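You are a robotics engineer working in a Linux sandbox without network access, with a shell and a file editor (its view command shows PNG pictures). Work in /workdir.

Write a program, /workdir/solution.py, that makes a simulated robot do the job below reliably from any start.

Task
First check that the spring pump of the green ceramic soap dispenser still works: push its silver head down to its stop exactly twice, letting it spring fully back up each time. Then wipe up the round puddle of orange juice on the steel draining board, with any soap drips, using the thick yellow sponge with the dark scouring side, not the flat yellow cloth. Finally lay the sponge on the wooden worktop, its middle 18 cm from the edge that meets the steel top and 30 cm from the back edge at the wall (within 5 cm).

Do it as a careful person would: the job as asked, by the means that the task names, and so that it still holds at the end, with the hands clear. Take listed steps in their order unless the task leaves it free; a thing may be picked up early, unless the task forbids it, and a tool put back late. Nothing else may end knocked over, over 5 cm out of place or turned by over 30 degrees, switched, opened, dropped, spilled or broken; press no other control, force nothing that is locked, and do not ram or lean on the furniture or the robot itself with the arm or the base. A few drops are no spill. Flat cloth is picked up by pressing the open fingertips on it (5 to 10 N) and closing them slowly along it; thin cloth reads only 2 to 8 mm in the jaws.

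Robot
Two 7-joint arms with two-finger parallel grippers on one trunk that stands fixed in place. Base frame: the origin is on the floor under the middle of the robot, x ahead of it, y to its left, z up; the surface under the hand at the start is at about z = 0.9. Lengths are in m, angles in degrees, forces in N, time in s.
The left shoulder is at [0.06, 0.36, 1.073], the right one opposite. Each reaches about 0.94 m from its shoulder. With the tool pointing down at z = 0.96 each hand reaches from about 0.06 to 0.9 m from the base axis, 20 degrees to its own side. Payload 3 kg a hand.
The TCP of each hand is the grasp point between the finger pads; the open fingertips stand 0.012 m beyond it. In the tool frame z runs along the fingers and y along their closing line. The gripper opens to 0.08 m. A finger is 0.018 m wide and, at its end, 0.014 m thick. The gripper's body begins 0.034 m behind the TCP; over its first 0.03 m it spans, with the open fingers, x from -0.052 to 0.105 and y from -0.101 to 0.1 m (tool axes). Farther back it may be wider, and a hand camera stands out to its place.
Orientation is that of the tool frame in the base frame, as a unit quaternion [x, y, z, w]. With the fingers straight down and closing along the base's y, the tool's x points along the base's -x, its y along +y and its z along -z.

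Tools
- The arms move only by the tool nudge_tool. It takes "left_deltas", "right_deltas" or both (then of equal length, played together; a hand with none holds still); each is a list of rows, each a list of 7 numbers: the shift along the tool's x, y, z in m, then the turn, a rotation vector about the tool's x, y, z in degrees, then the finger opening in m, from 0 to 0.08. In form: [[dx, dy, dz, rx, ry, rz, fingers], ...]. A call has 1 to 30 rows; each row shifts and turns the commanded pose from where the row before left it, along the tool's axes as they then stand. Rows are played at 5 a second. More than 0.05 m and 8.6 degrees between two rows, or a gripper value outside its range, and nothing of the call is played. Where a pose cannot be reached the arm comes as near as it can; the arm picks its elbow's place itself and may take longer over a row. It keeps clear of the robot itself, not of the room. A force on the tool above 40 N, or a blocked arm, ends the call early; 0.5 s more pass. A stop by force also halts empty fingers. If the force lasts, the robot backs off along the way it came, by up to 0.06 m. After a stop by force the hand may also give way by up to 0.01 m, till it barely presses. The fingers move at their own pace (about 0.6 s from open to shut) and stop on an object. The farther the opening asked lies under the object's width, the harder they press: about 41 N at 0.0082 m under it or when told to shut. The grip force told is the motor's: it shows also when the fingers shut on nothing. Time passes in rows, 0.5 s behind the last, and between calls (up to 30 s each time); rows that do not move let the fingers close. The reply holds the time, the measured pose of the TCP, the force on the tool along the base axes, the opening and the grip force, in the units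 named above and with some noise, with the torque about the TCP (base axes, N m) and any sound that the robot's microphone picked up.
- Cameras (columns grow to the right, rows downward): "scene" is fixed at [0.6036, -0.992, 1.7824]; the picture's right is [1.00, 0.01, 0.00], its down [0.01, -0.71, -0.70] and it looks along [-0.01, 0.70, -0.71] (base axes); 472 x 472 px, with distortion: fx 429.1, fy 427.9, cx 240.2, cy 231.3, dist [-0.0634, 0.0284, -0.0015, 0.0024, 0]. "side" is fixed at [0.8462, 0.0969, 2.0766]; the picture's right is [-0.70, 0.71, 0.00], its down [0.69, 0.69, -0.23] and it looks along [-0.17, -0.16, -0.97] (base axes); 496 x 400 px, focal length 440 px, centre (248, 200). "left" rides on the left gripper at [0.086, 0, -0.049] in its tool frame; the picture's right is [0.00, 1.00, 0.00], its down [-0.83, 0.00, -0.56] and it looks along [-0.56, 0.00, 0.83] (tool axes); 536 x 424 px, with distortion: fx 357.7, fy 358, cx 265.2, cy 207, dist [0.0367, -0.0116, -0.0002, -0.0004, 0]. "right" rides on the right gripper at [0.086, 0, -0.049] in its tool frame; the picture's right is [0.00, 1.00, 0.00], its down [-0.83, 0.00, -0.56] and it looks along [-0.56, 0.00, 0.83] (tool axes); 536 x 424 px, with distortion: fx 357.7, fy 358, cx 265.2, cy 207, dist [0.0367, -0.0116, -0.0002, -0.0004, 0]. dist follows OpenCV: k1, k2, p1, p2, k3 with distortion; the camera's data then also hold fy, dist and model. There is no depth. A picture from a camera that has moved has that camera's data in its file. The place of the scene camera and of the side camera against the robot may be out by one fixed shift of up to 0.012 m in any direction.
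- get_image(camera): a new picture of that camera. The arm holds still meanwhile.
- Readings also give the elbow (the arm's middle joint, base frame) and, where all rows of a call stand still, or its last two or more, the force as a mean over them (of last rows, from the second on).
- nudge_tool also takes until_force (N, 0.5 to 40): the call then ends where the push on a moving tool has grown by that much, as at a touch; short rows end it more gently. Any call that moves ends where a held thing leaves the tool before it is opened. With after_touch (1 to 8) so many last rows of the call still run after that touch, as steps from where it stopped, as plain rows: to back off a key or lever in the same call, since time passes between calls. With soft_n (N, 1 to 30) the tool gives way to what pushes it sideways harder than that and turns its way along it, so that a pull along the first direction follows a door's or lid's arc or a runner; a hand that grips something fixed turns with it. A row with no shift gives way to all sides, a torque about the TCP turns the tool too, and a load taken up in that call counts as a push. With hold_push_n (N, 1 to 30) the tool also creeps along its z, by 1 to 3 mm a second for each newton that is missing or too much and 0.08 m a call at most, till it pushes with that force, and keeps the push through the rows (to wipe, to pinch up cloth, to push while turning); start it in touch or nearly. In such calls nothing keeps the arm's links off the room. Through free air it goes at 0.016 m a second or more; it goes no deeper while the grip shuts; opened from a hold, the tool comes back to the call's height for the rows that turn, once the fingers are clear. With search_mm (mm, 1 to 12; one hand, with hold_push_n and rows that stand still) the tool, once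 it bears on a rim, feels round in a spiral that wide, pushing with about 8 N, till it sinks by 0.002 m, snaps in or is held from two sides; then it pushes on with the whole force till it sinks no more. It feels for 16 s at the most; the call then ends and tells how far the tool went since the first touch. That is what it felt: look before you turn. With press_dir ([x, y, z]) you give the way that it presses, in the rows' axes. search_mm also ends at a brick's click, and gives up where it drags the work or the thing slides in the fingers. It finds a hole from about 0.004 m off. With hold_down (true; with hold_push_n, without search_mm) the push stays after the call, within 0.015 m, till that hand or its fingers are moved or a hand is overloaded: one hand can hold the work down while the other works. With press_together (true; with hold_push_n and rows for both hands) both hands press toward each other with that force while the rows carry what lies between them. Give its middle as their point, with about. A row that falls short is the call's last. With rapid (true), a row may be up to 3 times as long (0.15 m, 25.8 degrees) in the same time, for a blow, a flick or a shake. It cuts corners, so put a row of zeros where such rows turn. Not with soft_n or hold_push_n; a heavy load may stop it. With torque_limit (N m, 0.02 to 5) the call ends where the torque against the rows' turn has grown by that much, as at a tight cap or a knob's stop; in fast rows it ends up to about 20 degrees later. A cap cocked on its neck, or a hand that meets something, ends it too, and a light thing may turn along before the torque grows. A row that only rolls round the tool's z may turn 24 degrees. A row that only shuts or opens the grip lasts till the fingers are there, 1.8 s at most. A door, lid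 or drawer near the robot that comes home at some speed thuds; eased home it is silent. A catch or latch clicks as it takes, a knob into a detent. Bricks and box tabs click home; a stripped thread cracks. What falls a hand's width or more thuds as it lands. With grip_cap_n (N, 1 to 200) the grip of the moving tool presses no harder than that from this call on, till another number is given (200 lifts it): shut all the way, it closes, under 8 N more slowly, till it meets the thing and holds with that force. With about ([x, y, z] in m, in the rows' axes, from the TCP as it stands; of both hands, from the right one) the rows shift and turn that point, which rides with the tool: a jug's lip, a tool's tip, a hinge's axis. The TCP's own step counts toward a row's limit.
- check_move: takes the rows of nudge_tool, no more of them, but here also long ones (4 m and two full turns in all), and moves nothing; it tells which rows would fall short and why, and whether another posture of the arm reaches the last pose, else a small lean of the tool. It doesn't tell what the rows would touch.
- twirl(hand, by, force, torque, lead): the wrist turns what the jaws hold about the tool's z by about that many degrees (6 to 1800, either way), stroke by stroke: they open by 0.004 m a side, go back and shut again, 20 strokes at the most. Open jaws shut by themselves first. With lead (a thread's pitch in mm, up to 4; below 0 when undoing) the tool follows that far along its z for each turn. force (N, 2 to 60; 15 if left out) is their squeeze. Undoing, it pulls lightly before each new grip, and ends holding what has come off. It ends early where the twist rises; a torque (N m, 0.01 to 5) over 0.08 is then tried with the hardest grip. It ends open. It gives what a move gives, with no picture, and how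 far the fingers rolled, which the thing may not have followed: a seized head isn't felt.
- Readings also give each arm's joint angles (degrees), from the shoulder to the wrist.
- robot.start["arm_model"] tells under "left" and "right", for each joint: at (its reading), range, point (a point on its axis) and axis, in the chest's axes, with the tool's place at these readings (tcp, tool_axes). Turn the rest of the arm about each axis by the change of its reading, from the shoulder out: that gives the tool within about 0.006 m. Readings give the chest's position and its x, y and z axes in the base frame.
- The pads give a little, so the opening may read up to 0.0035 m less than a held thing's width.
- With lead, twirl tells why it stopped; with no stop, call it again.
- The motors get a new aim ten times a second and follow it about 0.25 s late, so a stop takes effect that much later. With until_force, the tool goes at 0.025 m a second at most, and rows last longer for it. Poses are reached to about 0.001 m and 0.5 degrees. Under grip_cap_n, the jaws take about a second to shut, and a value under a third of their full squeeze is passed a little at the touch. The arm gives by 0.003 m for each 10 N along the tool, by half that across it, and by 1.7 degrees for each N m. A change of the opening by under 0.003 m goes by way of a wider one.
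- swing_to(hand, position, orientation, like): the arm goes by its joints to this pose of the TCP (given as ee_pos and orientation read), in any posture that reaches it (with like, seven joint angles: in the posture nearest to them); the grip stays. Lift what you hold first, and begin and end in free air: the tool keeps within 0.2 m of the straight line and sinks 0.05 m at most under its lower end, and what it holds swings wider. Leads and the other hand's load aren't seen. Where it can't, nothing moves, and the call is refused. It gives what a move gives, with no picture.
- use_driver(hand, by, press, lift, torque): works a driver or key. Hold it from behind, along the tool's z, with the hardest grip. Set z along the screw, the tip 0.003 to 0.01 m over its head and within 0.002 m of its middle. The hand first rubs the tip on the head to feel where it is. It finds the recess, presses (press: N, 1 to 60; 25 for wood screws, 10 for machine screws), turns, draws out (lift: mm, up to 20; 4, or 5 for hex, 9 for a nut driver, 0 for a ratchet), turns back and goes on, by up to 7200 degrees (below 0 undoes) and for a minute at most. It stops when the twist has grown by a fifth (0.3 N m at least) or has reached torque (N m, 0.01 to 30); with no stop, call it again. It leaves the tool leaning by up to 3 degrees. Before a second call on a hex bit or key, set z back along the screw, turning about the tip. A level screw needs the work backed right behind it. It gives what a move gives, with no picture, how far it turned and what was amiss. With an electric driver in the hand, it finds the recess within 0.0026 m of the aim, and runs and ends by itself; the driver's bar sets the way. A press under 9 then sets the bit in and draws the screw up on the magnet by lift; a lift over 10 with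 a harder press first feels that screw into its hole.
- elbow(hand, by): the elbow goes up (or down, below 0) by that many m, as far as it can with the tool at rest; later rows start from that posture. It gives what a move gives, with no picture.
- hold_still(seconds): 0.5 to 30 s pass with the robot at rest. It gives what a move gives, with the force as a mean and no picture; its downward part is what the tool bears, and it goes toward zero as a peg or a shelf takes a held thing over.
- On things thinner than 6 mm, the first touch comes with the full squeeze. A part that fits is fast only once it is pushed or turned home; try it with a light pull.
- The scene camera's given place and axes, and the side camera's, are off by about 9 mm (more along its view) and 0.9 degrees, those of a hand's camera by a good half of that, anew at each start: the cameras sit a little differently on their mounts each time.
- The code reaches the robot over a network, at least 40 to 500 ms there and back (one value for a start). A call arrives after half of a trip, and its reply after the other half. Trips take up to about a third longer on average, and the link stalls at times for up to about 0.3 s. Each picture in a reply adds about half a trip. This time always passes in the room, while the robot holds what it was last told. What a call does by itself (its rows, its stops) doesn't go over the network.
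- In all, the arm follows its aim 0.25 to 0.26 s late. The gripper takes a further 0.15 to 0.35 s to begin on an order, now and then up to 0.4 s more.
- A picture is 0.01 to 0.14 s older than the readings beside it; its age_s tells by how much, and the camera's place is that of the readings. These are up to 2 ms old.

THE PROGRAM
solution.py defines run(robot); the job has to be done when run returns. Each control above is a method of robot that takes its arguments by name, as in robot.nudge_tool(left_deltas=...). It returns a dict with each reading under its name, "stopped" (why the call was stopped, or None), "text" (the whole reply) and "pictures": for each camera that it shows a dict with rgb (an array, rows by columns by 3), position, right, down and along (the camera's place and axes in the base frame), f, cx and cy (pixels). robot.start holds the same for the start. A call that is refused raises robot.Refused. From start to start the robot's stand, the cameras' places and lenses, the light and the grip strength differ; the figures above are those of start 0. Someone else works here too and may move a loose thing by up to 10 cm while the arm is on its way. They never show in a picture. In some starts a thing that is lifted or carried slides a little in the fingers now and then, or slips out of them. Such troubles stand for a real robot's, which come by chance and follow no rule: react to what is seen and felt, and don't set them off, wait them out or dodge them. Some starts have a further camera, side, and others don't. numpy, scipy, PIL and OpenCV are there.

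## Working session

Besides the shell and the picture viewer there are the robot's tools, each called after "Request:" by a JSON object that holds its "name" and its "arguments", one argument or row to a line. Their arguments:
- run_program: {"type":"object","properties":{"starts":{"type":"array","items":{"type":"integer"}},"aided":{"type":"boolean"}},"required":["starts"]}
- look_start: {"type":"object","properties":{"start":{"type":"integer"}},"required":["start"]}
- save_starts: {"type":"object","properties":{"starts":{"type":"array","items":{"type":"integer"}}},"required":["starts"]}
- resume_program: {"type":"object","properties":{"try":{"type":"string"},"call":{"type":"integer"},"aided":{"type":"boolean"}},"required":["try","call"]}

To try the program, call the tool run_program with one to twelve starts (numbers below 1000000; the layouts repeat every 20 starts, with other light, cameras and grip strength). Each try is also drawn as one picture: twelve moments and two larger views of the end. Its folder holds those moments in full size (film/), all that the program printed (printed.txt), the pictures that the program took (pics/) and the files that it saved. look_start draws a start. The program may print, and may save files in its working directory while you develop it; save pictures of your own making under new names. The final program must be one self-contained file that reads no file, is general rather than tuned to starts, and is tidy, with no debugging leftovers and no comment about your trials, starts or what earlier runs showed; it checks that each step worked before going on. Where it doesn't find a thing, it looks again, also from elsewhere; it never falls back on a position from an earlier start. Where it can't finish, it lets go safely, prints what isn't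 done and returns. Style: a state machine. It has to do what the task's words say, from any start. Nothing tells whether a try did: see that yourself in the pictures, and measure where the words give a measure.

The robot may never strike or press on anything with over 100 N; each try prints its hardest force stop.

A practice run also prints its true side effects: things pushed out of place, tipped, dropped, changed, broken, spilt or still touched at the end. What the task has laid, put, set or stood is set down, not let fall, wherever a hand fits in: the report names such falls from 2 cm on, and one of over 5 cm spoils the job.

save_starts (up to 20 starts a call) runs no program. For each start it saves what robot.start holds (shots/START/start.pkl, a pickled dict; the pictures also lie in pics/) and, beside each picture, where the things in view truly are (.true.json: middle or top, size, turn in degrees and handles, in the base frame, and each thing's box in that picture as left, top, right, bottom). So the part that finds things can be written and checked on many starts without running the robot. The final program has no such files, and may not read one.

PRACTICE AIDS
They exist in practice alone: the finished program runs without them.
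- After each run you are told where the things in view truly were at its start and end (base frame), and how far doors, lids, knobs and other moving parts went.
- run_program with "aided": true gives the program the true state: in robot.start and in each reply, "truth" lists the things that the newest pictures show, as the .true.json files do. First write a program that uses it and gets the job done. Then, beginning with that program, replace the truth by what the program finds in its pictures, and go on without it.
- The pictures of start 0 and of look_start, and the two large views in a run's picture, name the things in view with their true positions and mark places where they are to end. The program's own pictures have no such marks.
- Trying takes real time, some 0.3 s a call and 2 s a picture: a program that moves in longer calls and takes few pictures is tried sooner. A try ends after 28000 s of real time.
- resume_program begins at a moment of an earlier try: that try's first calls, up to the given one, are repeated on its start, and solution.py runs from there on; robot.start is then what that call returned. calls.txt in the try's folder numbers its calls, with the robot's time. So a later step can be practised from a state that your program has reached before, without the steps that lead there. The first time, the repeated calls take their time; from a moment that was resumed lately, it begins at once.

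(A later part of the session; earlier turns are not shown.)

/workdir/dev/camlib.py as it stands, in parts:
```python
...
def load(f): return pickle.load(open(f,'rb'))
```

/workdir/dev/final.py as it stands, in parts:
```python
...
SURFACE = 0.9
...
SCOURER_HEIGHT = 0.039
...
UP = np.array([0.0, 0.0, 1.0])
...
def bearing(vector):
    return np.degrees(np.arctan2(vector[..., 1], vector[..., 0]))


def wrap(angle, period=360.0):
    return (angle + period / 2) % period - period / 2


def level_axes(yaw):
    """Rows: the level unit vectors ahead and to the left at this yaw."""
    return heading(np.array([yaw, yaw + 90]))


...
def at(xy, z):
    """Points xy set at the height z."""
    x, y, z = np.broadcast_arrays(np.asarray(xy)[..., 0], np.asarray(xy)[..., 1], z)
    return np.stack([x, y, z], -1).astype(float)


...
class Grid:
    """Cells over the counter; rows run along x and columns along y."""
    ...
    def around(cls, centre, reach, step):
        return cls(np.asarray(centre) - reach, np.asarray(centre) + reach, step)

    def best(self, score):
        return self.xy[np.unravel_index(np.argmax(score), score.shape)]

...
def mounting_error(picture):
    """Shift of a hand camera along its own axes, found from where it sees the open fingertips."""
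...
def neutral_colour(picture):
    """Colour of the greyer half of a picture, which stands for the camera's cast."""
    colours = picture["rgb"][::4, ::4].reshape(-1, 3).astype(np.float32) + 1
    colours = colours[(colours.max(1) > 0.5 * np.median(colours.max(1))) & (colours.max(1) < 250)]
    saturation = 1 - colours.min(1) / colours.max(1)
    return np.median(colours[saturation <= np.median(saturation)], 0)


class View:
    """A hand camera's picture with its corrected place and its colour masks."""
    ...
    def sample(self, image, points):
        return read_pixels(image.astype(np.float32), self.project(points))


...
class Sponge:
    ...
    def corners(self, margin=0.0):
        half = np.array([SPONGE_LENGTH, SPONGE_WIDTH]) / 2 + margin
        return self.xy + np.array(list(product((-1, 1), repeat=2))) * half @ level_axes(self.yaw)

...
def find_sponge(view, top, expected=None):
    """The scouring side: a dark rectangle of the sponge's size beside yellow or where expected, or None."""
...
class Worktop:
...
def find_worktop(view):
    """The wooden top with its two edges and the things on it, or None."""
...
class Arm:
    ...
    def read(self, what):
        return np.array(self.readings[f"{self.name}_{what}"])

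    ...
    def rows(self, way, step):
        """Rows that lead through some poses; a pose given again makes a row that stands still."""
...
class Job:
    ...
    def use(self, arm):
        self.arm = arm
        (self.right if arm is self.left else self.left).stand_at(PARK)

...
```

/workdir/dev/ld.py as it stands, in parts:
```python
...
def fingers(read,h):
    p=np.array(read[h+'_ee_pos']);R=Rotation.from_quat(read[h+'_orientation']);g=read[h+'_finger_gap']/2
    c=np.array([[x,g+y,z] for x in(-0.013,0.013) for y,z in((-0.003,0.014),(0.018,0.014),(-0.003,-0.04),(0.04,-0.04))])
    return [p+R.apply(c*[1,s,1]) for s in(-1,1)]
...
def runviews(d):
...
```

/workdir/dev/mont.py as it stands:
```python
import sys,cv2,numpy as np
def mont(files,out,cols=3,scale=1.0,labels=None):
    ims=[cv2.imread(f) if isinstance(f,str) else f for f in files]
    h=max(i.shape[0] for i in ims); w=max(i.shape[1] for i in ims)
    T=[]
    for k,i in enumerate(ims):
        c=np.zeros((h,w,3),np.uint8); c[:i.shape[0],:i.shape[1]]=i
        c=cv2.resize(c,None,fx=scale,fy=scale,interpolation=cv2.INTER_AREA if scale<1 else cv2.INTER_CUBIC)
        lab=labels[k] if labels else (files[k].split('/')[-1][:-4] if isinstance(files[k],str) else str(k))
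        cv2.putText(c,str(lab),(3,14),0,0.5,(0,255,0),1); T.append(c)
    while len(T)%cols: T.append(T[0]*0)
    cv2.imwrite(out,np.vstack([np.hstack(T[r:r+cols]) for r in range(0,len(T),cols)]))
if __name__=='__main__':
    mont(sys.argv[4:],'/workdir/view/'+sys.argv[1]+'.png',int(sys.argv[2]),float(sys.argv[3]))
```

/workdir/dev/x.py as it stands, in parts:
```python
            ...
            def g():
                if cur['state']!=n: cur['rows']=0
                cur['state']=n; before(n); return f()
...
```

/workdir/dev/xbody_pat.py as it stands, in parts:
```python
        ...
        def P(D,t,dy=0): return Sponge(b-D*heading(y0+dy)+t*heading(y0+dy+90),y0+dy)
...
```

View /workdir/view/m.png

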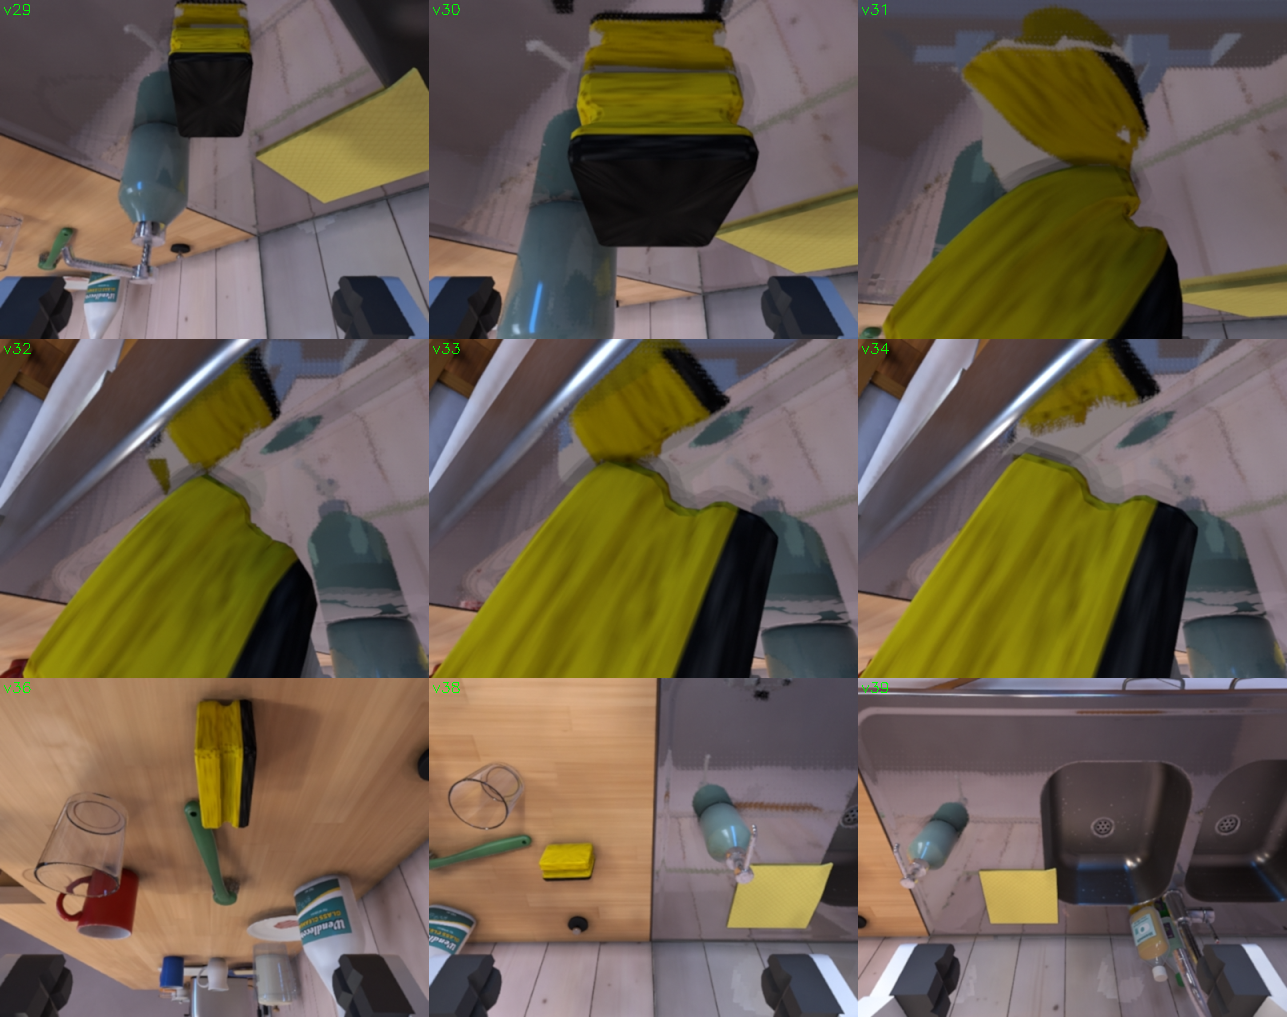

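```bash
cd /workdir/dev; cat > gs.py <<'EOF'
exec(open('/workdir/dev/ld.py').read())
import re
from multiprocessing import Pool
def one(d):
    try: L=open(d+'/log.txt').read().split('\n')
    except: return []
    if not any('truth' in l for l in L): return []
    V={int(n):(h,v,T) for n,h,v,T in runviews(d)}
    top=find_worktop(V[2][1]); out=[]; st=None; tr=None; ap=None; cur=None
    for l in L:
        if re.match(r'[A-Z]',l): st=l
        m=re.match(r'\s+truth scouring sponge \((\[.*?\]), None, ([\d.]+)\) (.*)',l)
        if m: tr=(np.array(eval(m[1])),float(m[2]),np.array(eval(m[3])) if m[3].strip() else None)
        m=re.match(r'\s+look (\w+) (\d+)',l)
        if m and st in('APPROACH','GRASP') and top is not None:
            h,v,T=V[int(m[2])]; r=pickle.load(open(d+'/v%02d.pkl'%int(m[2]),'rb'))['read']
            if r[h+'_finger_gap']<0.07 or 'scouring sponge' not in T: continue
            t=T['scouring sponge']; c=np.array(t['centre'][:2]); s=find_sponge(v,top,Sponge(c,0))
            if s is None: continue
            R=Rotation.from_quat(r[h+'_orientation']); y=R.apply([0,1,0])[:2]; y/=norm(y); x=y[::-1]*[1,-1]
            K=np.array(t.get('corners',[]))
            e=((s.xy-c)@y*1e3,(s.xy-c)@x*1e3,wrap(s.yaw-bearing(x),180))
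            if st=='APPROACH': ap=e
            else: out.append('%s %s v%s lean %2.0f yaw %4.0f| ap lat %5.1f lon %5.1f | close lat %5.1f lon %5.1f dyaw %5.1f | hand-truth lat %5.1f'%(d.split('/')[-1],h[0],m[2],np.degrees(np.arccos(-R.apply(UP)[2])),bearing(x),*ap[:2],*e,(np.array(r[h+'_ee_pos'][:2])-c)@y*1e3))
    return out
with Pool() as P:
    for o in P.imap(one,sorted(sum([glob.glob(a) for a in sys.argv[1:]],[]))):
        for l in o: print(l)
EOF
python3 gs.py '/workdir/runs/00[678]*' '/workdir/runs/01[234]*' > gs.txt; grep ' r v' gs.txt; echo; grep ' l v' gs.txt
```

```text
multiprocessing.pool.RemoteTraceback: 
"""
Traceback (most recent call last):
  File "/workdir/dev/gs.py", line 8, in one
    V={int(n):(h,v,T) for n,h,v,T in runviews(d)}
       ~~~^^^
ValueError: invalid literal for int() with base 10: 'v01'
"""

The above exception was the direct cause of the following exception:

Traceback (most recent call last):
  File "/workdir/dev/gs.py", line 27, in <module>
    for o in P.imap(one,sorted(sum([glob.glob(a) for a in sys.argv[1:]],[]))):
             ~~~~~~^^^^^^^^^^^^^^^^^^^^^^^^^^^^^^^^^^^^^^^^^^^^^^^^^^^^^^^^^^
ValueError: invalid literal for int() with base 10: 'v01'
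```

```bash
cd /workdir/dev; sed -i 's/V={int(n):/V={int(n[1:]):/' gs.py; python3 gs.py '/workdir/runs/00[678]*' '/workdir/runs/01[234]*' > gs.txt; grep ' r v' gs.txt | sed 's/_start/ /'; echo; grep ' l v' gs.txt | sed 's/_start/ /'
```

```text
006 11 r v11 lean 23 yaw   -0| ap lat  -1.5 lon   0.0 | close lat  -0.5 lon  -4.5 dyaw   0.0 | hand-truth lat  -1.7
006 12 r v11 lean 23 yaw   -0| ap lat  -0.5 lon   0.0 | close lat   0.0 lon   0.0 dyaw   0.1 | hand-truth lat  -0.2
006 13 r v41 lean 23 yaw   -1| ap lat   1.5 lon   3.0 | close lat   1.0 lon   2.5 dyaw   0.7 | hand-truth lat   1.5
006 14 r v11 lean 23 yaw    0| ap lat  -0.5 lon  -1.0 | close lat   0.5 lon  -4.5 dyaw  -0.3 | hand-truth lat  -1.1
007 1021 r v24 lean 23 yaw  150| ap lat  -1.3 lon   3.8 | close lat  -1.2 lon   2.7 dyaw   0.0 | hand-truth lat  -1.9
007 15 r v11 lean 23 yaw    0| ap lat  -1.5 lon   3.0 | close lat  -0.5 lon  10.0 dyaw  -0.1 | hand-truth lat   0.2
007 17 r v11 lean 23 yaw  164| ap lat  -0.2 lon  -0.3 | close lat   1.7 lon  -1.5 dyaw   5.6 | hand-truth lat   0.9
007 18 r v11 lean 23 yaw  151| ap lat  -0.5 lon   1.2 | close lat   0.9 lon  -8.5 dyaw -10.8 | hand-truth lat  -0.9
007 19 r v11 lean 23 yaw  166| ap lat  -1.1 lon   1.4 | close lat  -0.6 lon  -1.3 dyaw   0.9 | hand-truth lat  -1.3
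007 2342 r v11 lean 23 yaw    0| ap lat   0.5 lon   0.5 | close lat   5.5 lon  -1.5 dyaw  -0.1 | hand-truth lat   0.6
007 50763 r v11 lean 23 yaw    1| ap lat  -0.4 lon  -2.7 | close lat   0.6 lon  -2.2 dyaw   0.4 | hand-truth lat  -0.6
008 1021 r v11 lean 23 yaw  135| ap lat  -0.0 lon   4.9 | close lat  -1.4 lon  13.8 dyaw   0.0 | hand-truth lat  -0.1
008 16 r v11 lean 23 yaw  151| ap lat  -2.4 lon  -1.2 | close lat  -5.5 lon  -3.8 dyaw  -1.2 | hand-truth lat  -3.0
008 31415 r v11 lean 23 yaw  166| ap lat  -1.4 lon   1.8 | close lat  -0.7 lon  -1.3 dyaw   0.5 | hand-truth lat   0.3
008 4094 r v11 lean 23 yaw  -44| ap lat  -1.0 lon   2.0 | close lat   2.1 lon   2.2 dyaw   3.9 | hand-truth lat  -2.2
008 777 r v11 lean 23 yaw  164| ap lat  -0.7 lon  -0.3 | close lat   3.0 lon  -4.0 dyaw  -4.4 | hand-truth lat  -1.2
008 88888 r v11 lean 23 yaw  165| ap lat  -0.9 lon   2.9 | close lat  -0.1 lon   1.7 dyaw  -0.1 | hand-truth lat  -2.0
012 100 r v15 lean 23 yaw    0| ap lat   2.0 lon  -0.0 | close lat   2.0 lon   2.0 dyaw -10.4 | hand-truth lat   2.4
012 101 r v15 lean 23 yaw  150| ap lat  -1.3 lon   2.2 | close lat  -0.8 lon   2.3 dyaw   0.0 | hand-truth lat  -0.9
012 101 r v19 lean 23 yaw    4| ap lat  -0.4 lon   1.2 | close lat  -3.2 lon   2.8 dyaw   5.7 | hand-truth lat  -0.7
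012 102 r v15 lean 23 yaw  166| ap lat  -1.7 lon  -0.2 | close lat  -1.3 lon  -2.5 dyaw   0.7 | hand-truth lat  -1.6
012 102 r v20 lean 23 yaw  -65| ap lat  -0.4 lon  -0.4 | close lat  -0.3 lon   5.4 dyaw   4.6 | hand-truth lat  -0.2
012 103 r v14 lean 23 yaw   -0| ap lat   1.5 lon  -0.5 | close lat   4.0 lon  -3.0 dyaw   0.1 | hand-truth lat   2.2
012 104 r v15 lean 23 yaw  -31| ap lat  -0.5 lon   1.9 | close lat   0.2 lon   2.2 dyaw   0.8 | hand-truth lat   1.0
012 105 r v11 lean 23 yaw  166| ap lat   2.2 lon   1.8 | close lat   1.1 lon  -1.8 dyaw   0.2 | hand-truth lat   2.3
012 106 r v11 lean 23 yaw   -0| ap lat   0.5 lon   0.0 | close lat   6.0 lon  -4.5 dyaw   0.2 | hand-truth lat  -0.2
013 107 r v17 lean 23 yaw  -45| ap lat  -1.0 lon   3.5 | close lat  -0.7 lon   3.5 dyaw   5.3 | hand-truth lat  -1.8
013 108 r v17 lean 23 yaw   -0| ap lat   0.5 lon   0.5 | close lat   0.5 lon   4.7 dyaw   1.0 | hand-truth lat   0.1
013 109 r v17 lean 23 yaw    0| ap lat   0.0 lon   2.0 | close lat   3.5 lon   4.5 dyaw  -0.2 | hand-truth lat   0.4
013 110 r v17 lean 23 yaw  137| ap lat  -1.5 lon   1.6 | close lat  -2.0 lon  -2.2 dyaw   3.0 | hand-truth lat  -1.9
013 111 r v17 lean 23 yaw  166| ap lat  -1.9 lon   1.1 | close lat   1.7 lon  -1.5 dyaw  -5.7 | hand-truth lat  -1.3
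014 112 r v18 lean 23 yaw  -45| ap lat  -0.3 lon   2.8 | close lat  -2.1 lon   3.5 dyaw   5.0 | hand-truth lat  -0.3
014 112 r v24 lean 23 yaw    0| ap lat   0.5 lon   3.0 | close lat  -0.0 lon   7.0 dyaw  -0.0 | hand-truth lat  -1.1
014 113 r v18 lean 23 yaw  165| ap lat  -0.9 lon   3.0 | close lat  -3.9 lon  -3.1 dyaw   5.3 | hand-truth lat  -0.3
014 113 r v25 lean 23 yaw   -1| ap lat   0.4 lon   4.1 | close lat   0.6 lon  11.0 dyaw   0.7 | hand-truth lat   1.2
014 114 r v18 lean 23 yaw  -45| ap lat  -1.1 lon   2.5 | close lat  -2.1 lon   3.5 dyaw   4.8 | hand-truth lat  -2.2
014 114 r v24 lean 23 yaw  -46| ap lat  -5.0 lon   0.8 | close lat  -0.7 lon  -1.1 dyaw   0.8 | hand-truth lat  -3.8
014 114 r v30 lean 23 yaw  -45| ap lat  -9.9 lon  -0.4 | close lat  -3.9 lon  -1.4 dyaw   0.0 | hand-truth lat -10.0
014 115 r v18 lean 23 yaw    0| ap lat   1.0 lon  -3.5 | close lat   0.7 lon  -5.2 dyaw   1.0 | hand-truth lat   0.8
014 115 r v27 lean 23 yaw  -45| ap lat  -7.1 lon  -4.2 | close lat  -0.4 lon  -6.7 dyaw   0.0 | hand-truth lat  -6.7
014 115 r v33 lean 23 yaw    2| ap lat   0.6 lon  -3.8 | close lat   0.3 lon  -5.8 dyaw  -0.2 | hand-truth lat   1.9
014 120 r v18 lean 23 yaw    1| ap lat  -1.1 lon  -3.3 | close lat   0.6 lon  -3.5 dyaw  -0.9 | hand-truth lat  -2.1
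014 120 r v24 lean 23 yaw    0| ap lat  -1.2 lon  -3.2 | close lat  -0.5 lon  -4.0 dyaw  -0.5 | hand-truth lat  -1.4
014 120 r v30 lean 23 yaw    0| ap lat  -0.5 lon  -3.5 | close lat   0.0 lon  -4.5 dyaw  -0.2 | hand-truth lat  -0.1
014 123 r v18 lean 23 yaw    1| ap lat   0.9 lon  -1.9 | close lat   0.7 lon  -2.7 dyaw   0.8 | hand-truth lat   0.8
014 123 r v28 lean 23 yaw   -0| ap lat   2.0 lon  -1.0 | close lat   1.0 lon  -2.0 dyaw -10.0 | hand-truth lat   1.6
014 123 r v34 lean 23 yaw   -0| ap lat   0.5 lon  -1.0 | close lat  -0.0 lon  -1.5 dyaw   0.0 | hand-truth lat   1.4

006 11 l v7 lean 20 yaw  -89| ap lat  -0.0 lon   3.9 | close lat   1.8 lon   4.7 dyaw  -0.0 | hand-truth lat -22.9
006 12 l v7 lean 20 yaw  -89| ap lat  -1.0 lon   2.2 | close lat   0.1 lon   3.2 dyaw   0.4 | hand-truth lat -23.1
006 13 l v7 lean 20 yaw  -89| ap lat  -1.1 lon   0.4 | close lat   0.2 lon   4.3 dyaw  -0.4 | hand-truth lat -23.6
006 14 l v7 lean 20 yaw  -89| ap lat   2.5 lon   1.7 | close lat   2.1 lon   4.4 dyaw   0.2 | hand-truth lat -20.3
007 1021 l v7 lean 20 yaw  -88| ap lat  -0.2 lon   2.8 | close lat   0.5 lon   4.2 dyaw  -0.2 | hand-truth lat -22.9
007 15 l v7 lean 20 yaw  -88| ap lat  -1.6 lon   4.3 | close lat   0.5 lon   5.1 dyaw  -0.6 | hand-truth lat -25.6
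007 16 l v7 lean 20 yaw  -89| ap lat   2.3 lon   2.7 | close lat   2.2 lon   4.7 dyaw  -0.3 | hand-truth lat -19.1
007 17 l v7 lean 20 yaw  -88| ap lat  -0.1 lon   1.4 | close lat   0.5 lon   4.6 dyaw  -0.6 | hand-truth lat -22.7
007 18 l v7 lean 20 yaw  -88| ap lat  -1.2 lon   2.0 | close lat   0.3 lon   4.4 dyaw  -0.4 | hand-truth lat -23.5
007 19 l v7 lean 20 yaw  -90| ap lat  -1.5 lon   1.5 | close lat   0.7 lon   3.9 dyaw   1.1 | hand-truth lat -22.5
007 2342 l v7 lean 20 yaw  -88| ap lat  -2.1 lon   2.7 | close lat   0.3 lon   4.1 dyaw  -0.0 | hand-truth lat -25.9
007 50763 l v7 lean 20 yaw  -90| ap lat   0.5 lon   0.5 | close lat   1.4 lon   3.2 dyaw   0.9 | hand-truth lat -21.4
008 1021 l v7 lean 20 yaw  -88| ap lat  -0.2 lon   2.8 | close lat   0.6 lon   4.2 dyaw  -0.1 | hand-truth lat -23.0
008 16 l v7 lean 20 yaw  -89| ap lat   1.9 lon   2.3 | close lat   2.5 lon   4.8 dyaw   0.4 | hand-truth lat -20.8
008 31415 l v7 lean 20 yaw  -90| ap lat  -0.5 lon   2.0 | close lat  -0.0 lon   3.5 dyaw  -0.4 | hand-truth lat -24.2
008 4094 l v7 lean 20 yaw  -90| ap lat   1.5 lon   4.0 | close lat   2.5 lon   5.3 dyaw   1.2 | hand-truth lat -20.7
008 777 l v7 lean 20 yaw  -88| ap lat  -0.7 lon   3.0 | close lat   0.7 lon   4.3 dyaw  -0.6 | hand-truth lat -22.3
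008 88888 l v7 lean 20 yaw  -90| ap lat   0.0 lon   2.0 | close lat   1.8 lon   4.3 dyaw   1.5 | hand-truth lat -22.2
012 100 l v7 lean 20 yaw  -88| ap lat  -2.3 lon   1.0 | close lat   0.3 lon   3.5 dyaw  -0.4 | hand-truth lat -24.3
012 100 l v11 lean  0 yaw  -71| ap lat  -1.9 lon   0.8 | close lat   7.1 lon   5.1 dyaw  -0.1 | hand-truth lat  -1.3
012 101 l v11 lean 20 yaw  -89| ap lat  -0.5 lon   3.1 | close lat   0.7 lon   4.9 dyaw   0.4 | hand-truth lat -23.0
012 102 l v7 lean 20 yaw  -89| ap lat   0.9 lon   2.6 | close lat   2.2 lon   4.9 dyaw   0.0 | hand-truth lat -20.5
012 102 l v11 lean 20 yaw  -89| ap lat   1.0 lon   2.3 | close lat   2.0 lon   4.9 dyaw  -0.1 | hand-truth lat -20.6
012 103 l v7 lean 20 yaw  -88| ap lat  -1.8 lon   2.2 | close lat   1.0 lon   5.1 dyaw   0.3 | hand-truth lat -24.0
012 103 l v10 lean 20 yaw  -62| ap lat  -2.8 lon   2.1 | close lat   0.4 lon   6.4 dyaw  -0.9 | hand-truth lat -23.0
012 104 l v11 lean 20 yaw  -88| ap lat   0.1 lon   2.1 | close lat   1.0 lon   4.3 dyaw  -0.4 | hand-truth lat -22.1
012 105 l v7 lean 20 yaw  -90| ap lat  -0.6 lon   3.5 | close lat   0.7 lon   5.9 dyaw   1.2 | hand-truth lat -22.8
012 106 l v7 lean 20 yaw  -88| ap lat   2.4 lon   1.8 | close lat   1.7 lon   3.8 dyaw  -0.1 | hand-truth lat -20.1
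013 107 l v10 lean 20 yaw  -88| ap lat   2.2 lon   1.1 | close lat   2.5 lon   4.5 dyaw   0.1 | hand-truth lat -20.2
013 108 l v10 lean 20 yaw  -88| ap lat   0.7 lon   2.0 | close lat   1.9 lon   4.5 dyaw  -0.2 | hand-truth lat -23.1
013 109 l v10 lean 20 yaw  -90| ap lat  -0.1 lon   3.0 | close lat   1.1 lon   4.7 dyaw   0.9 | hand-truth lat -22.4
013 110 l v10 lean 20 yaw  -90| ap lat   1.5 lon   4.5 | close lat   2.6 lon   5.8 dyaw   0.9 | hand-truth lat -20.9
013 111 l v10 lean 20 yaw  -89| ap lat  -0.1 lon   2.0 | close lat   1.2 lon   3.8 dyaw  -0.3 | hand-truth lat -22.2
014 112 l v10 lean 20 yaw  -89| ap lat  -1.7 lon   0.8 | close lat   0.3 lon   3.1 dyaw  -0.3 | hand-truth lat -23.5
014 113 l v10 lean 20 yaw  -89| ap lat   2.3 lon   2.0 | close lat   1.9 lon   3.5 dyaw  -1.4 | hand-truth lat -21.1
014 114 l v10 lean 20 yaw  -89| ap lat   0.3 lon   0.7 | close lat   1.5 lon   3.4 dyaw  -0.2 | hand-truth lat -22.3
014 115 l v10 lean 20 yaw  -90| ap lat   2.5 lon   4.0 | close lat   2.5 lon   5.0 dyaw  -0.1 | hand-truth lat -18.7
014 120 l v10 lean 21 yaw  -88| ap lat   1.6 lon   1.0 | close lat   1.9 lon   3.3 dyaw  -0.2 | hand-truth lat -19.3
014 123 l v10 lean 20 yaw  -88| ap lat   0.6 lon   3.6 | close lat   0.4 lon   4.4 dyaw  -0.5 | hand-truth lat -22.7
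```

```bash
cd /workdir/dev; cat > gs2.py <<'EOF'
exec(open('/workdir/dev/ld.py').read())
import re
from multiprocessing import Pool
def one(d):
    try: L=open(d+'/log.txt').read().split('\n')
    except: return []
    if not any('truth' in l for l in L): return []
    V={int(n[1:]):(h,v,T) for n,h,v,T in runviews(d)}
    top=find_worktop(V[2][1]); out=[]; st=None
    for l in L:
        if re.match(r'[A-Z]',l): st=l
        m=re.match(r'\s+look (\w+) (\d+)',l)
        if m and st in('APPROACH','GRASP','VERIFY','SURVEY') and top is not None:
            h,v,T=V[int(m[2])]; r=pickle.load(open(d+'/v%02d.pkl'%int(m[2]),'rb'))['read']
            if r[h+'_finger_gap']<0.07 or 'scouring sponge' not in T: continue
            t=T['scouring sponge']
            if t['centre'][2]>0.927 or (st=='SURVEY' and r[h+'_ee_pos'][2]<1.2): continue
            out.append(dict(d=d.split('/')[-1].replace('_start',' '),n=int(m[2]),h=h,st=st,t=t,read={k:r[k] for k in r if k.startswith(h)},pic=v.picture,origin=v.origin,top=top.corner,topx=(top.to_wall,top.to_steel),path=d))
    cal={}
    for f in sorted(glob.glob(d+'/v*.pkl')):
        X=pickle.load(open(f,'rb'))
        if X['cam'] not in cal: cal[X['cam']]=(mounting_error(X['pic'])[0],neutral_colour(X['pic']))
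        if len(cal)==2: break
    for o in out: o['cal']=cal[o['h']]
    return out
with Pool() as P: R=sum(P.map(one,sorted(sum([glob.glob(a) for a in sys.argv[1:]],[]))),[])
pickle.dump(R,open('/workdir/dev/sponge_set.pk','wb')); print(len(R))
EOF
python3 gs2.py '/workdir/runs/00[678]*' '/workdir/runs/01[234]*'
cat > gs3.py <<'EOF'
exec(open('/workdir/dev/ld.py').read())
R=pickle.load(open('/workdir/dev/sponge_set.pk','rb'))
def view(o): return View(o['pic'],*o['cal'],fingers(o['read'],o['h']))
if __name__=='__main__':
  want=[('014 114',29),('014 114',30),('014 114',23),('014 115',26),('007 18',11),('007 15',11),('008 1021',11),('012 106',11),('012 100',15),('012 100',11),('014 113',25),('014 112',10)]
  ims=[];lab=[]
  for o in R:
    if (o['d'],o['n']) in want:
        v=view(o); c=np.array(o['t']['centre'][:2]); g=Grid.around(c,0.075,0.0006); P=at(g.xy,SURFACE+SCOURER_HEIGHT)
        im=np.stack([v.sample(v.picture['rgb'][...,k],P) for k in(2,1,0)],-1); im=(255*(im/255)**0.6).astype(np.uint8)
        m=(v.sample(v.dark,P)>0.5).astype(np.uint8); cv2.drawContours(im,cv2.findContours(m,cv2.RETR_LIST,cv2.CHAIN_APPROX_NONE)[0],-1,(0,0,255),1)
        val=v.sample(v.value,P); ims.append(im); lab.append('%s v%d %.2f'%(o['d'],o['n'],np.median(val[100:150,100:150])))
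  mont(ims,'/workdir/view/m.png',4,1.2,lab); print(R[0]['t'])
EOF
python3 gs3.py
```

```text
464
{'name': 'scouring sponge', 'centre': [0.807, 0.203, 0.924], 'corners': [[0.838, 0.161, 0.905], [0.836, 0.246, 0.933], [0.775, 0.244, 0.914], [0.778, 0.159, 0.933]], 'top_z': 0.945}
```

View /workdir/view/m.png

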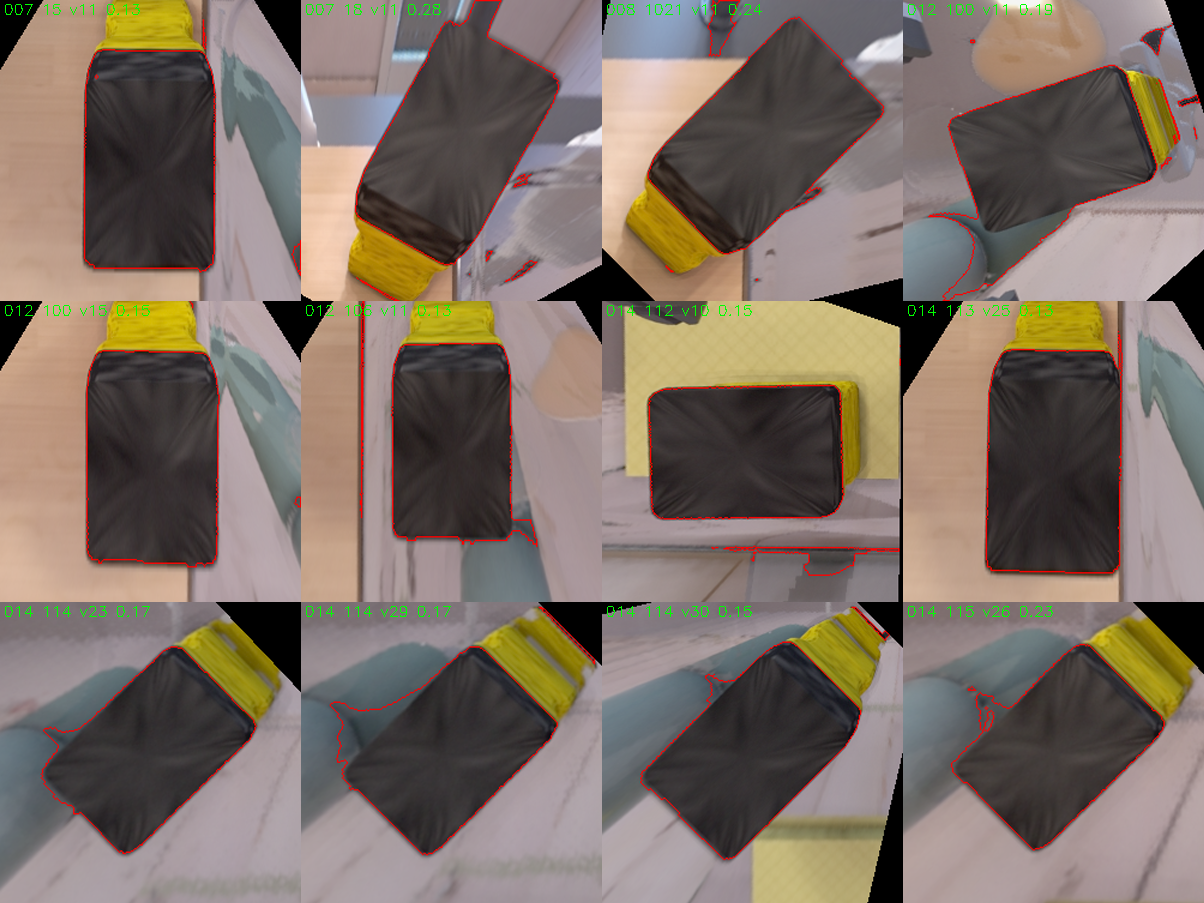

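```bash
cd /workdir/dev; cat > gs4.py <<'EOF'
exec(open('/workdir/dev/gs3.py').read().split("if __name__")[0])
from multiprocessing import Pool
def tyaw(t):
    K=np.array(t['corners'])[:,:2]; a=K[1]+K[2]-K[0]-K[3]; b=K[0]+K[1]-K[2]-K[3]
    if norm(a)<norm(b): a,b=b,a
    return bearing(a)+wrap(bearing(b)+90-bearing(a),180)/2
SIDE=np.column_stack([np.ones(9),np.linspace(-0.7,0.7,9)])
SIDES=np.array([SIDE,-SIDE,SIDE[:,::-1],-SIDE[:,::-1]])
def contrast(view,xy,yaw,band,par):
    L,W,lo,hi=par
    rim=(SIDES*(L/2,W/2)).reshape(-1,2)@level_axes(yaw); out=np.trunc(SIDES).reshape(-1,2)@level_axes(yaw)
    p=xy[...,None,:]+rim
    z=SURFACE+np.where(((view.origin[:2]-p)*out).sum(-1)>0,lo,hi)
    i,o=(view.sample(view.value,at(p+s*band*out,z)) for s in(-1,1))
    return np.tanh(2*np.log((o+0.03)/(i+0.03))).mean(-1)
def fit(view,s,par):
    for step,bands in((0.003,(0.003,0.006)),(0.0007,(0.0015,0.003))):
        g=Grid.around(s.xy,6*step,step); yaws=s.yaw+np.arange(-4,5)*step*1000
        sc=np.array([sum(contrast(view,g.xy,y,b,par) for b in bands) for y in yaws])
        sc=ndimage.gaussian_filter(sc,1.0)
        k=np.argmax(sc.max((1,2))); s=Sponge(g.best(sc[k]),yaws[k])
    return s,sc.max()
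PARS=[eval(a) for a in sys.argv[1:]]
def one(o):
    v=view(o); c=np.array(o['t']['centre'][:2]); top=Worktop(o['top'],*o['topx'],None,None)
    s=find_sponge(v,top,Sponge(c,0))
    if s is None or norm(s.xy-c)>0.04: return None
    ty=tyaw(o['t']); A=level_axes(ty)
    e=lambda s:[*((s.xy-c)@A.T*1e3),wrap(s.yaw-ty,180)]
    return [e(s)]+[e(fit(v,s,p)[0]) for p in PARS]
with Pool() as P: E=P.map(one,R)
for st in('SURVEY','APPROACH','GRASP','VERIFY'):
  for h in('left','right'):
    I=[i for i,o in enumerate(R) if o['st']==st and o['h']==h and E[i] is not None]
    if not I: continue
    X=np.abs(np.array([E[i] for i in I]))
    print(st,h,len(I),'miss',sum(o['st']==st and o['h']==h and E[i] is None for i,o in enumerate(R)))
    for k in range(X.shape[1]): print('    ',k,'rms lon/lat/yaw',np.sqrt((X[:,k]**2).mean(0)),'max',X[:,k].max(0),R[I[np.argmax(X[:,k,1])]]['d'],R[I[np.argmax(X[:,k,1])]]['n'])
EOF
time python3 gs4.py "(0.088,0.065,0.034,0.043)" "(0.088,0.064,0.033,0.041)" "(0.088,0.064,0.035,0.044)" "(0.088,0.064,0.032,0.044)"
```

```text
SURVEY left 60 miss 54
     0 rms lon/lat/yaw [3.2 7.4 1.4] max [ 7.4 18.4  3. ] 008 4094 1
     1 rms lon/lat/yaw [3.3 6.6 1.1] max [ 7.4 16.8  2.7] 008 4094 1
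     2 rms lon/lat/yaw [3.4 7.6 1.1] max [ 7.5 18.4  2.5] 008 4094 1
     3 rms lon/lat/yaw [3.3 6.  1.1] max [ 7.4 15.4  2.5] 008 4094 1
     4 rms lon/lat/yaw [3.3 7.  0.9] max [ 7.4 17.   2. ] 008 4094 1
SURVEY right 77 miss 37
     0 rms lon/lat/yaw [3.5 3.  0.6] max [7.1 6.9 1.8] 012 104 6
     1 rms lon/lat/yaw [3.  2.5 0.8] max [7.1 5.7 2.9] 014 120 13
     2 rms lon/lat/yaw [3.3 2.5 0.8] max [7.6 7.  3. ] 012 104 6
     3 rms lon/lat/yaw [2.9 2.6 0.7] max [7.1 6.3 2.2] 014 115 25
     4 rms lon/lat/yaw [3.  2.5 0.8] max [7.1 6.3 2.4] 012 104 6
APPROACH left 40 miss 9
     0 rms lon/lat/yaw [2.5 1.5 1. ] max [4.5 3.8 1.8] 012 103 8
     1 rms lon/lat/yaw [2.  1.6 0.6] max [4.  3.  1.2] 012 103 9
     2 rms lon/lat/yaw [2.6 1.5 0.6] max [4.7 3.2 1.2] 012 103 8
     3 rms lon/lat/yaw [1.8 1.9 0.6] max [3.8 3.7 1.2] 012 100 6
     4 rms lon/lat/yaw [2.1 1.6 0.6] max [4.  3.  1.2] 012 103 9
APPROACH right 67 miss 0
     0 rms lon/lat/yaw [2.4 2.1 0.6] max [4.9 9.9 1.7] 014 114 29
     1 rms lon/lat/yaw [2.2 1.2 0.5] max [5.1 2.7 1.3] 012 105 10
     2 rms lon/lat/yaw [2.5 1.2 0.6] max [5.9 3.  1.7] 012 105 10
     3 rms lon/lat/yaw [2.4 1.2 0.5] max [6.  2.6 1.3] 012 105 10
     4 rms lon/lat/yaw [2.1 1.2 0.5] max [4.5 2.8 1.3] 012 105 10
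GRASP left 39 miss 0
     0 rms lon/lat/yaw [4.5 1.8 0.7] max [6.4 7.2 1.8] 012 100 11
     1 rms lon/lat/yaw [2.7 0.9 0.6] max [4.2 1.5 1.3] 012 100 11
     2 rms lon/lat/yaw [3.7 1.  0.5] max [5.2 2.4 1.3] 014 115 10
     3 rms lon/lat/yaw [1.9 1.  0.8] max [3.3 1.9 2.7] 007 2342 7
     4 rms lon/lat/yaw [2.6 1.  0.8] max [3.7 1.9 3.4] 007 2342 7
GRASP right 47 miss 0
     0 rms lon/lat/yaw [4.6 2.2 3.5] max [13.8  6.  10.4] 012 106 11
     1 rms lon/lat/yaw [4.6 2.6 1.3] max [13.3  4.6  4.5] 006 14 11
     2 rms lon/lat/yaw [2.8 1.1 1.1] max [5.2 4.7 3.1] 006 11 11
     3 rms lon/lat/yaw [6.4 2.7 1.6] max [16.2  5.2  4.5] 012 103 14
     4 rms lon/lat/yaw [6.2 2.7 1.6] max [16.5  5.1  3.8] 012 106 11
VERIFY right 34 miss 0
     0 rms lon/lat/yaw [3.  1.  0.6] max [5.5 2.  1.3] 012 100 17
     1 rms lon/lat/yaw [1.7 1.  0.6] max [3.4 2.2 1.5] 006 12 13
     2 rms lon/lat/yaw [2.8 1.  0.6] max [4.6 2.2 1.5] 006 12 13
     3 rms lon/lat/yaw [1.6 1.  0.6] max [3.7 2.2 1.5] 006 12 13
     4 rms lon/lat/yaw [1.8 1.  0.6] max [3.4 2.2 1.5] 006 12 13
real	2m30.567s
user	4m45.886s
sys	0m3.711s
```

```bash
cd /workdir/dev; cat > gs5.py <<'EOF'
exec(open('/workdir/dev/gs4.py').read().split("PARS=")[0])
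def one(o):
    if o['st'] not in('GRASP','APPROACH','VERIFY'): return []
    v=view(o); c=np.array(o['t']['centre'][:2]); top=Worktop(o['top'],*o['topx'],None,None)
    s=find_sponge(v,top,Sponge(c,0))
    if s is None or norm(s.xy-c)>0.04: print('miss',o['d'],o['n'],o['st']); return []
    y=tyaw(o['t']); rows=[]; z0=0.039
    for k in range(4):
        rim=(SIDES[k]*(0.044,0.032))@level_axes(y); out=(np.trunc(SIDES[k])@level_axes(y))[0]
        t=np.arange(-0.02,0.025,0.0004); P=at(c+rim[:,None]+t[:,None]*out,SURFACE+z0)
        g=ndimage.gaussian_filter1d(np.log(v.sample(v.value,P)+0.03),3,order=1,axis=1)
        e=t[np.argmax(np.median(g,0))]; p=c+rim.mean(0)+e*out
        slope=((p-v.origin[:2])@out)/(v.origin[2]-SURFACE-z0)
        rows.append((k//2,slope,e,o['t']['centre'][2],o['st']=='GRASP',o['h']=='right'))
    return rows
with Pool() as P: X=np.array(sum(P.map(one,R),[]))
import matplotlib; matplotlib.use('Agg'); import matplotlib.pyplot as plt
f,ax=plt.subplots(1,2,figsize=(13,5))
for k in(0,1):
    x=X[X[:,0]==k]; ax[k].scatter(x[:,1],x[:,2]*1e3,c=x[:,3],s=8+14*x[:,4]); ax[k].grid(); ax[k].set_title(['ends','sides'][k])
f.savefig('/workdir/view/m.png',dpi=80)
np.save('edges.npy',X)
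EOF
python3 gs5.py 2>&1 | tail -20
```

```text
miss 007 1021 10 APPROACH
miss 007 1021 11 APPROACH
miss 007 1021 14 APPROACH
miss 007 1021 17 APPROACH
miss 007 1021 20 APPROACH
Traceback (most recent call last):
  File "/workdir/dev/gs5.py", line 17, in <module>
    import matplotlib; matplotlib.use('Agg'); import matplotlib.pyplot as plt
    ^^^^^^^^^^^^^^^^^
ModuleNotFoundError: No module named 'matplotlib'
```

```bash
cd /workdir/dev; sed -i '/^import matplotlib/,$d' gs5.py; cat >> gs5.py <<'EOF'
np.save('edges.npy',X)
np.set_printoptions(precision=4)
for k in(0,1):
  for lo,hi in((-3,-1),(-1,-0.4),(-0.4,0),(0,0.4),(0.4,1),(1,3)):
    for r in(0,1):
      x=X[(X[:,0]==k)&(X[:,1]>lo)&(X[:,1]<=hi)&(X[:,5]==r)]
      if len(x)>2: print(['ends','sides'][k],'LR'[r],len(x),'slope %.2f e med %.1f sd %.1f'%(x[:,1].mean(),np.median(x[:,2])*1e3,x[:,2].std()*1e3),'zc %.4f'%x[:,3].mean())
EOF
python3 gs5.py 2>&1 | tail -30
```

```text
miss 007 16 10 APPROACH
miss 007 16 11 APPROACH
miss 007 16 16 APPROACH
miss 007 16 17 APPROACH
ends R 47 slope -1.31 e med 7.6 sd 2.1 zc 0.9198
ends L 24 slope -0.45 e med 0.4 sd 0.5 zc 0.9240
ends R 73 slope -0.72 e med 2.8 sd 1.7 zc 0.9203
ends L 55 slope -0.25 e med -0.4 sd 1.0 zc 0.9238
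ends R 28 slope -0.14 e med 0.0 sd 1.3 zc 0.9208
ends L 40 slope 0.62 e med 4.4 sd 1.3 zc 0.9239
ends R 28 slope 0.54 e med 1.2 sd 1.7 zc 0.9208
ends L 39 slope 1.43 e med 9.2 sd 1.7 zc 0.9238
ends R 79 slope 1.35 e med 4.8 sd 3.3 zc 0.9202
sides L 72 slope -0.13 e med 0.4 sd 1.3 zc 0.9240
sides L 10 slope 0.14 e med -0.4 sd 1.8 zc 0.9216
sides R 204 slope 0.16 e med -0.4 sd 1.2 zc 0.9204
sides L 76 slope 0.62 e med 1.6 sd 1.6 zc 0.9240
sides R 92 slope 0.57 e med 0.0 sd 1.2 zc 0.9198
```

```bash
cd /workdir/dev; python3 - <<'EOF'
s=open('gs4.py').read()
a=s.index('def contrast'); b=s.index('PARS=')
s=s[:a]+'''def fit(view,sponge,par):
    lo,hi,cap,sig=par
    offsets=np.arange(-0.016,0.016,0.0005)
    core=np.median(view.sample(view.value,at(sponge.corners(-0.02),SURFACE+hi)))
    light=np.log(np.minimum(view.value,cap*core)+0.02)
    for turns in (np.arange(-12,13,2.0),np.arange(-3,3.1,0.5)):
        fits=[]
        for yaw in sponge.yaw+turns:
            outward=np.trunc(SIDES)@level_axes(yaw); rim=sponge.xy+SIDES*(0.044,0.032)@level_axes(yaw)
            facing=((view.origin[:2]-rim)*outward).sum(-1)>0
            points=at(rim+offsets[:,None,None,None]*outward,SURFACE+np.where(facing,lo,hi))
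            steps=ndimage.gaussian_filter1d(view.sample(light,points).mean(2),sig,axis=0,order=1)
            fits.append((steps.max(0).sum(),Sponge(sponge.xy+offsets[steps.argmax(0)]@outward[:,0]/2,yaw)))
        sponge=max(fits,key=lambda f:f[0])[1]
    return sponge,0
'''+s[b:]
s=s.replace("    ty=tyaw(o['t']); A","    s1=s; rng=np.random.default_rng(o['n']); s=Sponge(s.xy+rng.uniform(-0.003,0.003,2),s.yaw+rng.uniform(-4,4))\n    ty=tyaw(o['t']); A").replace("return [e(s)]+","return [e(s1)]+")
open('gs6.py','w').write(s)
EOF
time python3 gs6.py "(0.033,0.042,2.0,2)" "(0.033,0.042,2.6,2)" "(0.033,0.043,2.3,1.5)" "(0.034,0.043,20,2)"
```

```text
SURVEY left 60 miss 54
     0 rms lon/lat/yaw [3.2 7.4 1.4] max [ 7.4 18.4  3. ] 008 4094 1
     1 rms lon/lat/yaw [3.4 7.7 1.1] max [ 7.8 18.1  1.6] 008 4094 1
     2 rms lon/lat/yaw [3.3 7.8 0.9] max [ 7.7 18.6  1.6] 008 4094 1
     3 rms lon/lat/yaw [3.4 7.4 1.1] max [ 7.7 17.3  2.1] 008 4094 1
     4 rms lon/lat/yaw [3.3 6.5 0.8] max [ 7.7 16.4  1.6] 008 4094 1
SURVEY right 77 miss 37
     0 rms lon/lat/yaw [3.5 3.  0.6] max [7.1 6.9 1.8] 012 104 6
     1 rms lon/lat/yaw [3.3 2.6 0.7] max [8.3 7.2 4.2] 012 104 6
     2 rms lon/lat/yaw [3.4 2.6 0.7] max [8.  7.2 3.2] 012 104 6
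     3 rms lon/lat/yaw [3.2 2.6 0.7] max [8.3 6.4 3.7] 012 104 6
     4 rms lon/lat/yaw [3.  2.6 0.6] max [6.9 5.7 2.7] 006 11 9
APPROACH left 40 miss 9
     0 rms lon/lat/yaw [2.5 1.5 1. ] max [4.5 3.8 1.8] 012 103 8
     1 rms lon/lat/yaw [2.3 1.6 0.7] max [4.4 3.4 1.5] 012 103 8
     2 rms lon/lat/yaw [2.4 1.5 0.6] max [4.5 3.4 1.2] 012 103 8
     3 rms lon/lat/yaw [2.1 1.5 0.6] max [4.1 3.2 1.2] 012 103 8
     4 rms lon/lat/yaw [2.2 1.6 0.6] max [4.3 3.2 1.2] 012 103 8
APPROACH right 67 miss 0
     0 rms lon/lat/yaw [2.4 2.1 0.6] max [4.9 9.9 1.7] 014 114 29
     1 rms lon/lat/yaw [3.4 1.2 0.6] max [7.3 2.2 1.4] 012 105 10
     2 rms lon/lat/yaw [2.4 1.2 0.6] max [5.3 2.2 1.4] 012 105 10
     3 rms lon/lat/yaw [2.5 1.2 0.5] max [6.  2.5 1.4] 012 105 10
     4 rms lon/lat/yaw [2.3 1.2 0.5] max [5.3 2.5 1.2] 012 105 10
GRASP left 39 miss 0
     0 rms lon/lat/yaw [4.5 1.8 0.7] max [6.4 7.2 1.8] 012 100 11
     1 rms lon/lat/yaw [3.5 0.9 0.5] max [4.9 1.7 1.2] 013 107 10
     2 rms lon/lat/yaw [3.5 0.9 0.6] max [5.  1.7 1.2] 013 107 10
     3 rms lon/lat/yaw [2.8 0.8 0.6] max [4.2 1.4 1.2] 013 110 10
     4 rms lon/lat/yaw [2.8 0.8 0.6] max [4.2 1.4 1.2] 007 2342 7
GRASP right 47 miss 0
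     0 rms lon/lat/yaw [4.6 2.2 3.5] max [13.8  6.  10.4] 012 106 11
     1 rms lon/lat/yaw [4.  0.5 0.7] max [8.1 1.2 1.9] 012 102 15
     2 rms lon/lat/yaw [4.1 0.6 0.7] max [8.1 1.3 1.4] 012 102 15
     3 rms lon/lat/yaw [4.7 0.5 0.6] max [9.4 1.4 1.7] 012 102 15
     4 rms lon/lat/yaw [4.9 0.5 0.6] max [9.8 1.1 1.4] 012 102 15
VERIFY right 34 miss 0
     0 rms lon/lat/yaw [3.  1.  0.6] max [5.5 2.  1.3] 012 100 17
     1 rms lon/lat/yaw [2.6 1.  0.6] max [8.4 2.3 1.4] 014 120 33
     2 rms lon/lat/yaw [2.2 1.  0.6] max [4.  2.3 1. ] 014 120 33
     3 rms lon/lat/yaw [1.8 1.  0.6] max [3.5 2.3 1. ] 014 120 33
     4 rms lon/lat/yaw [1.8 1.  0.6] max [3.2 2.3 1. ] 014 120 33
real	1m23.135s
user	2m37.600s
sys	0m3.307s
```

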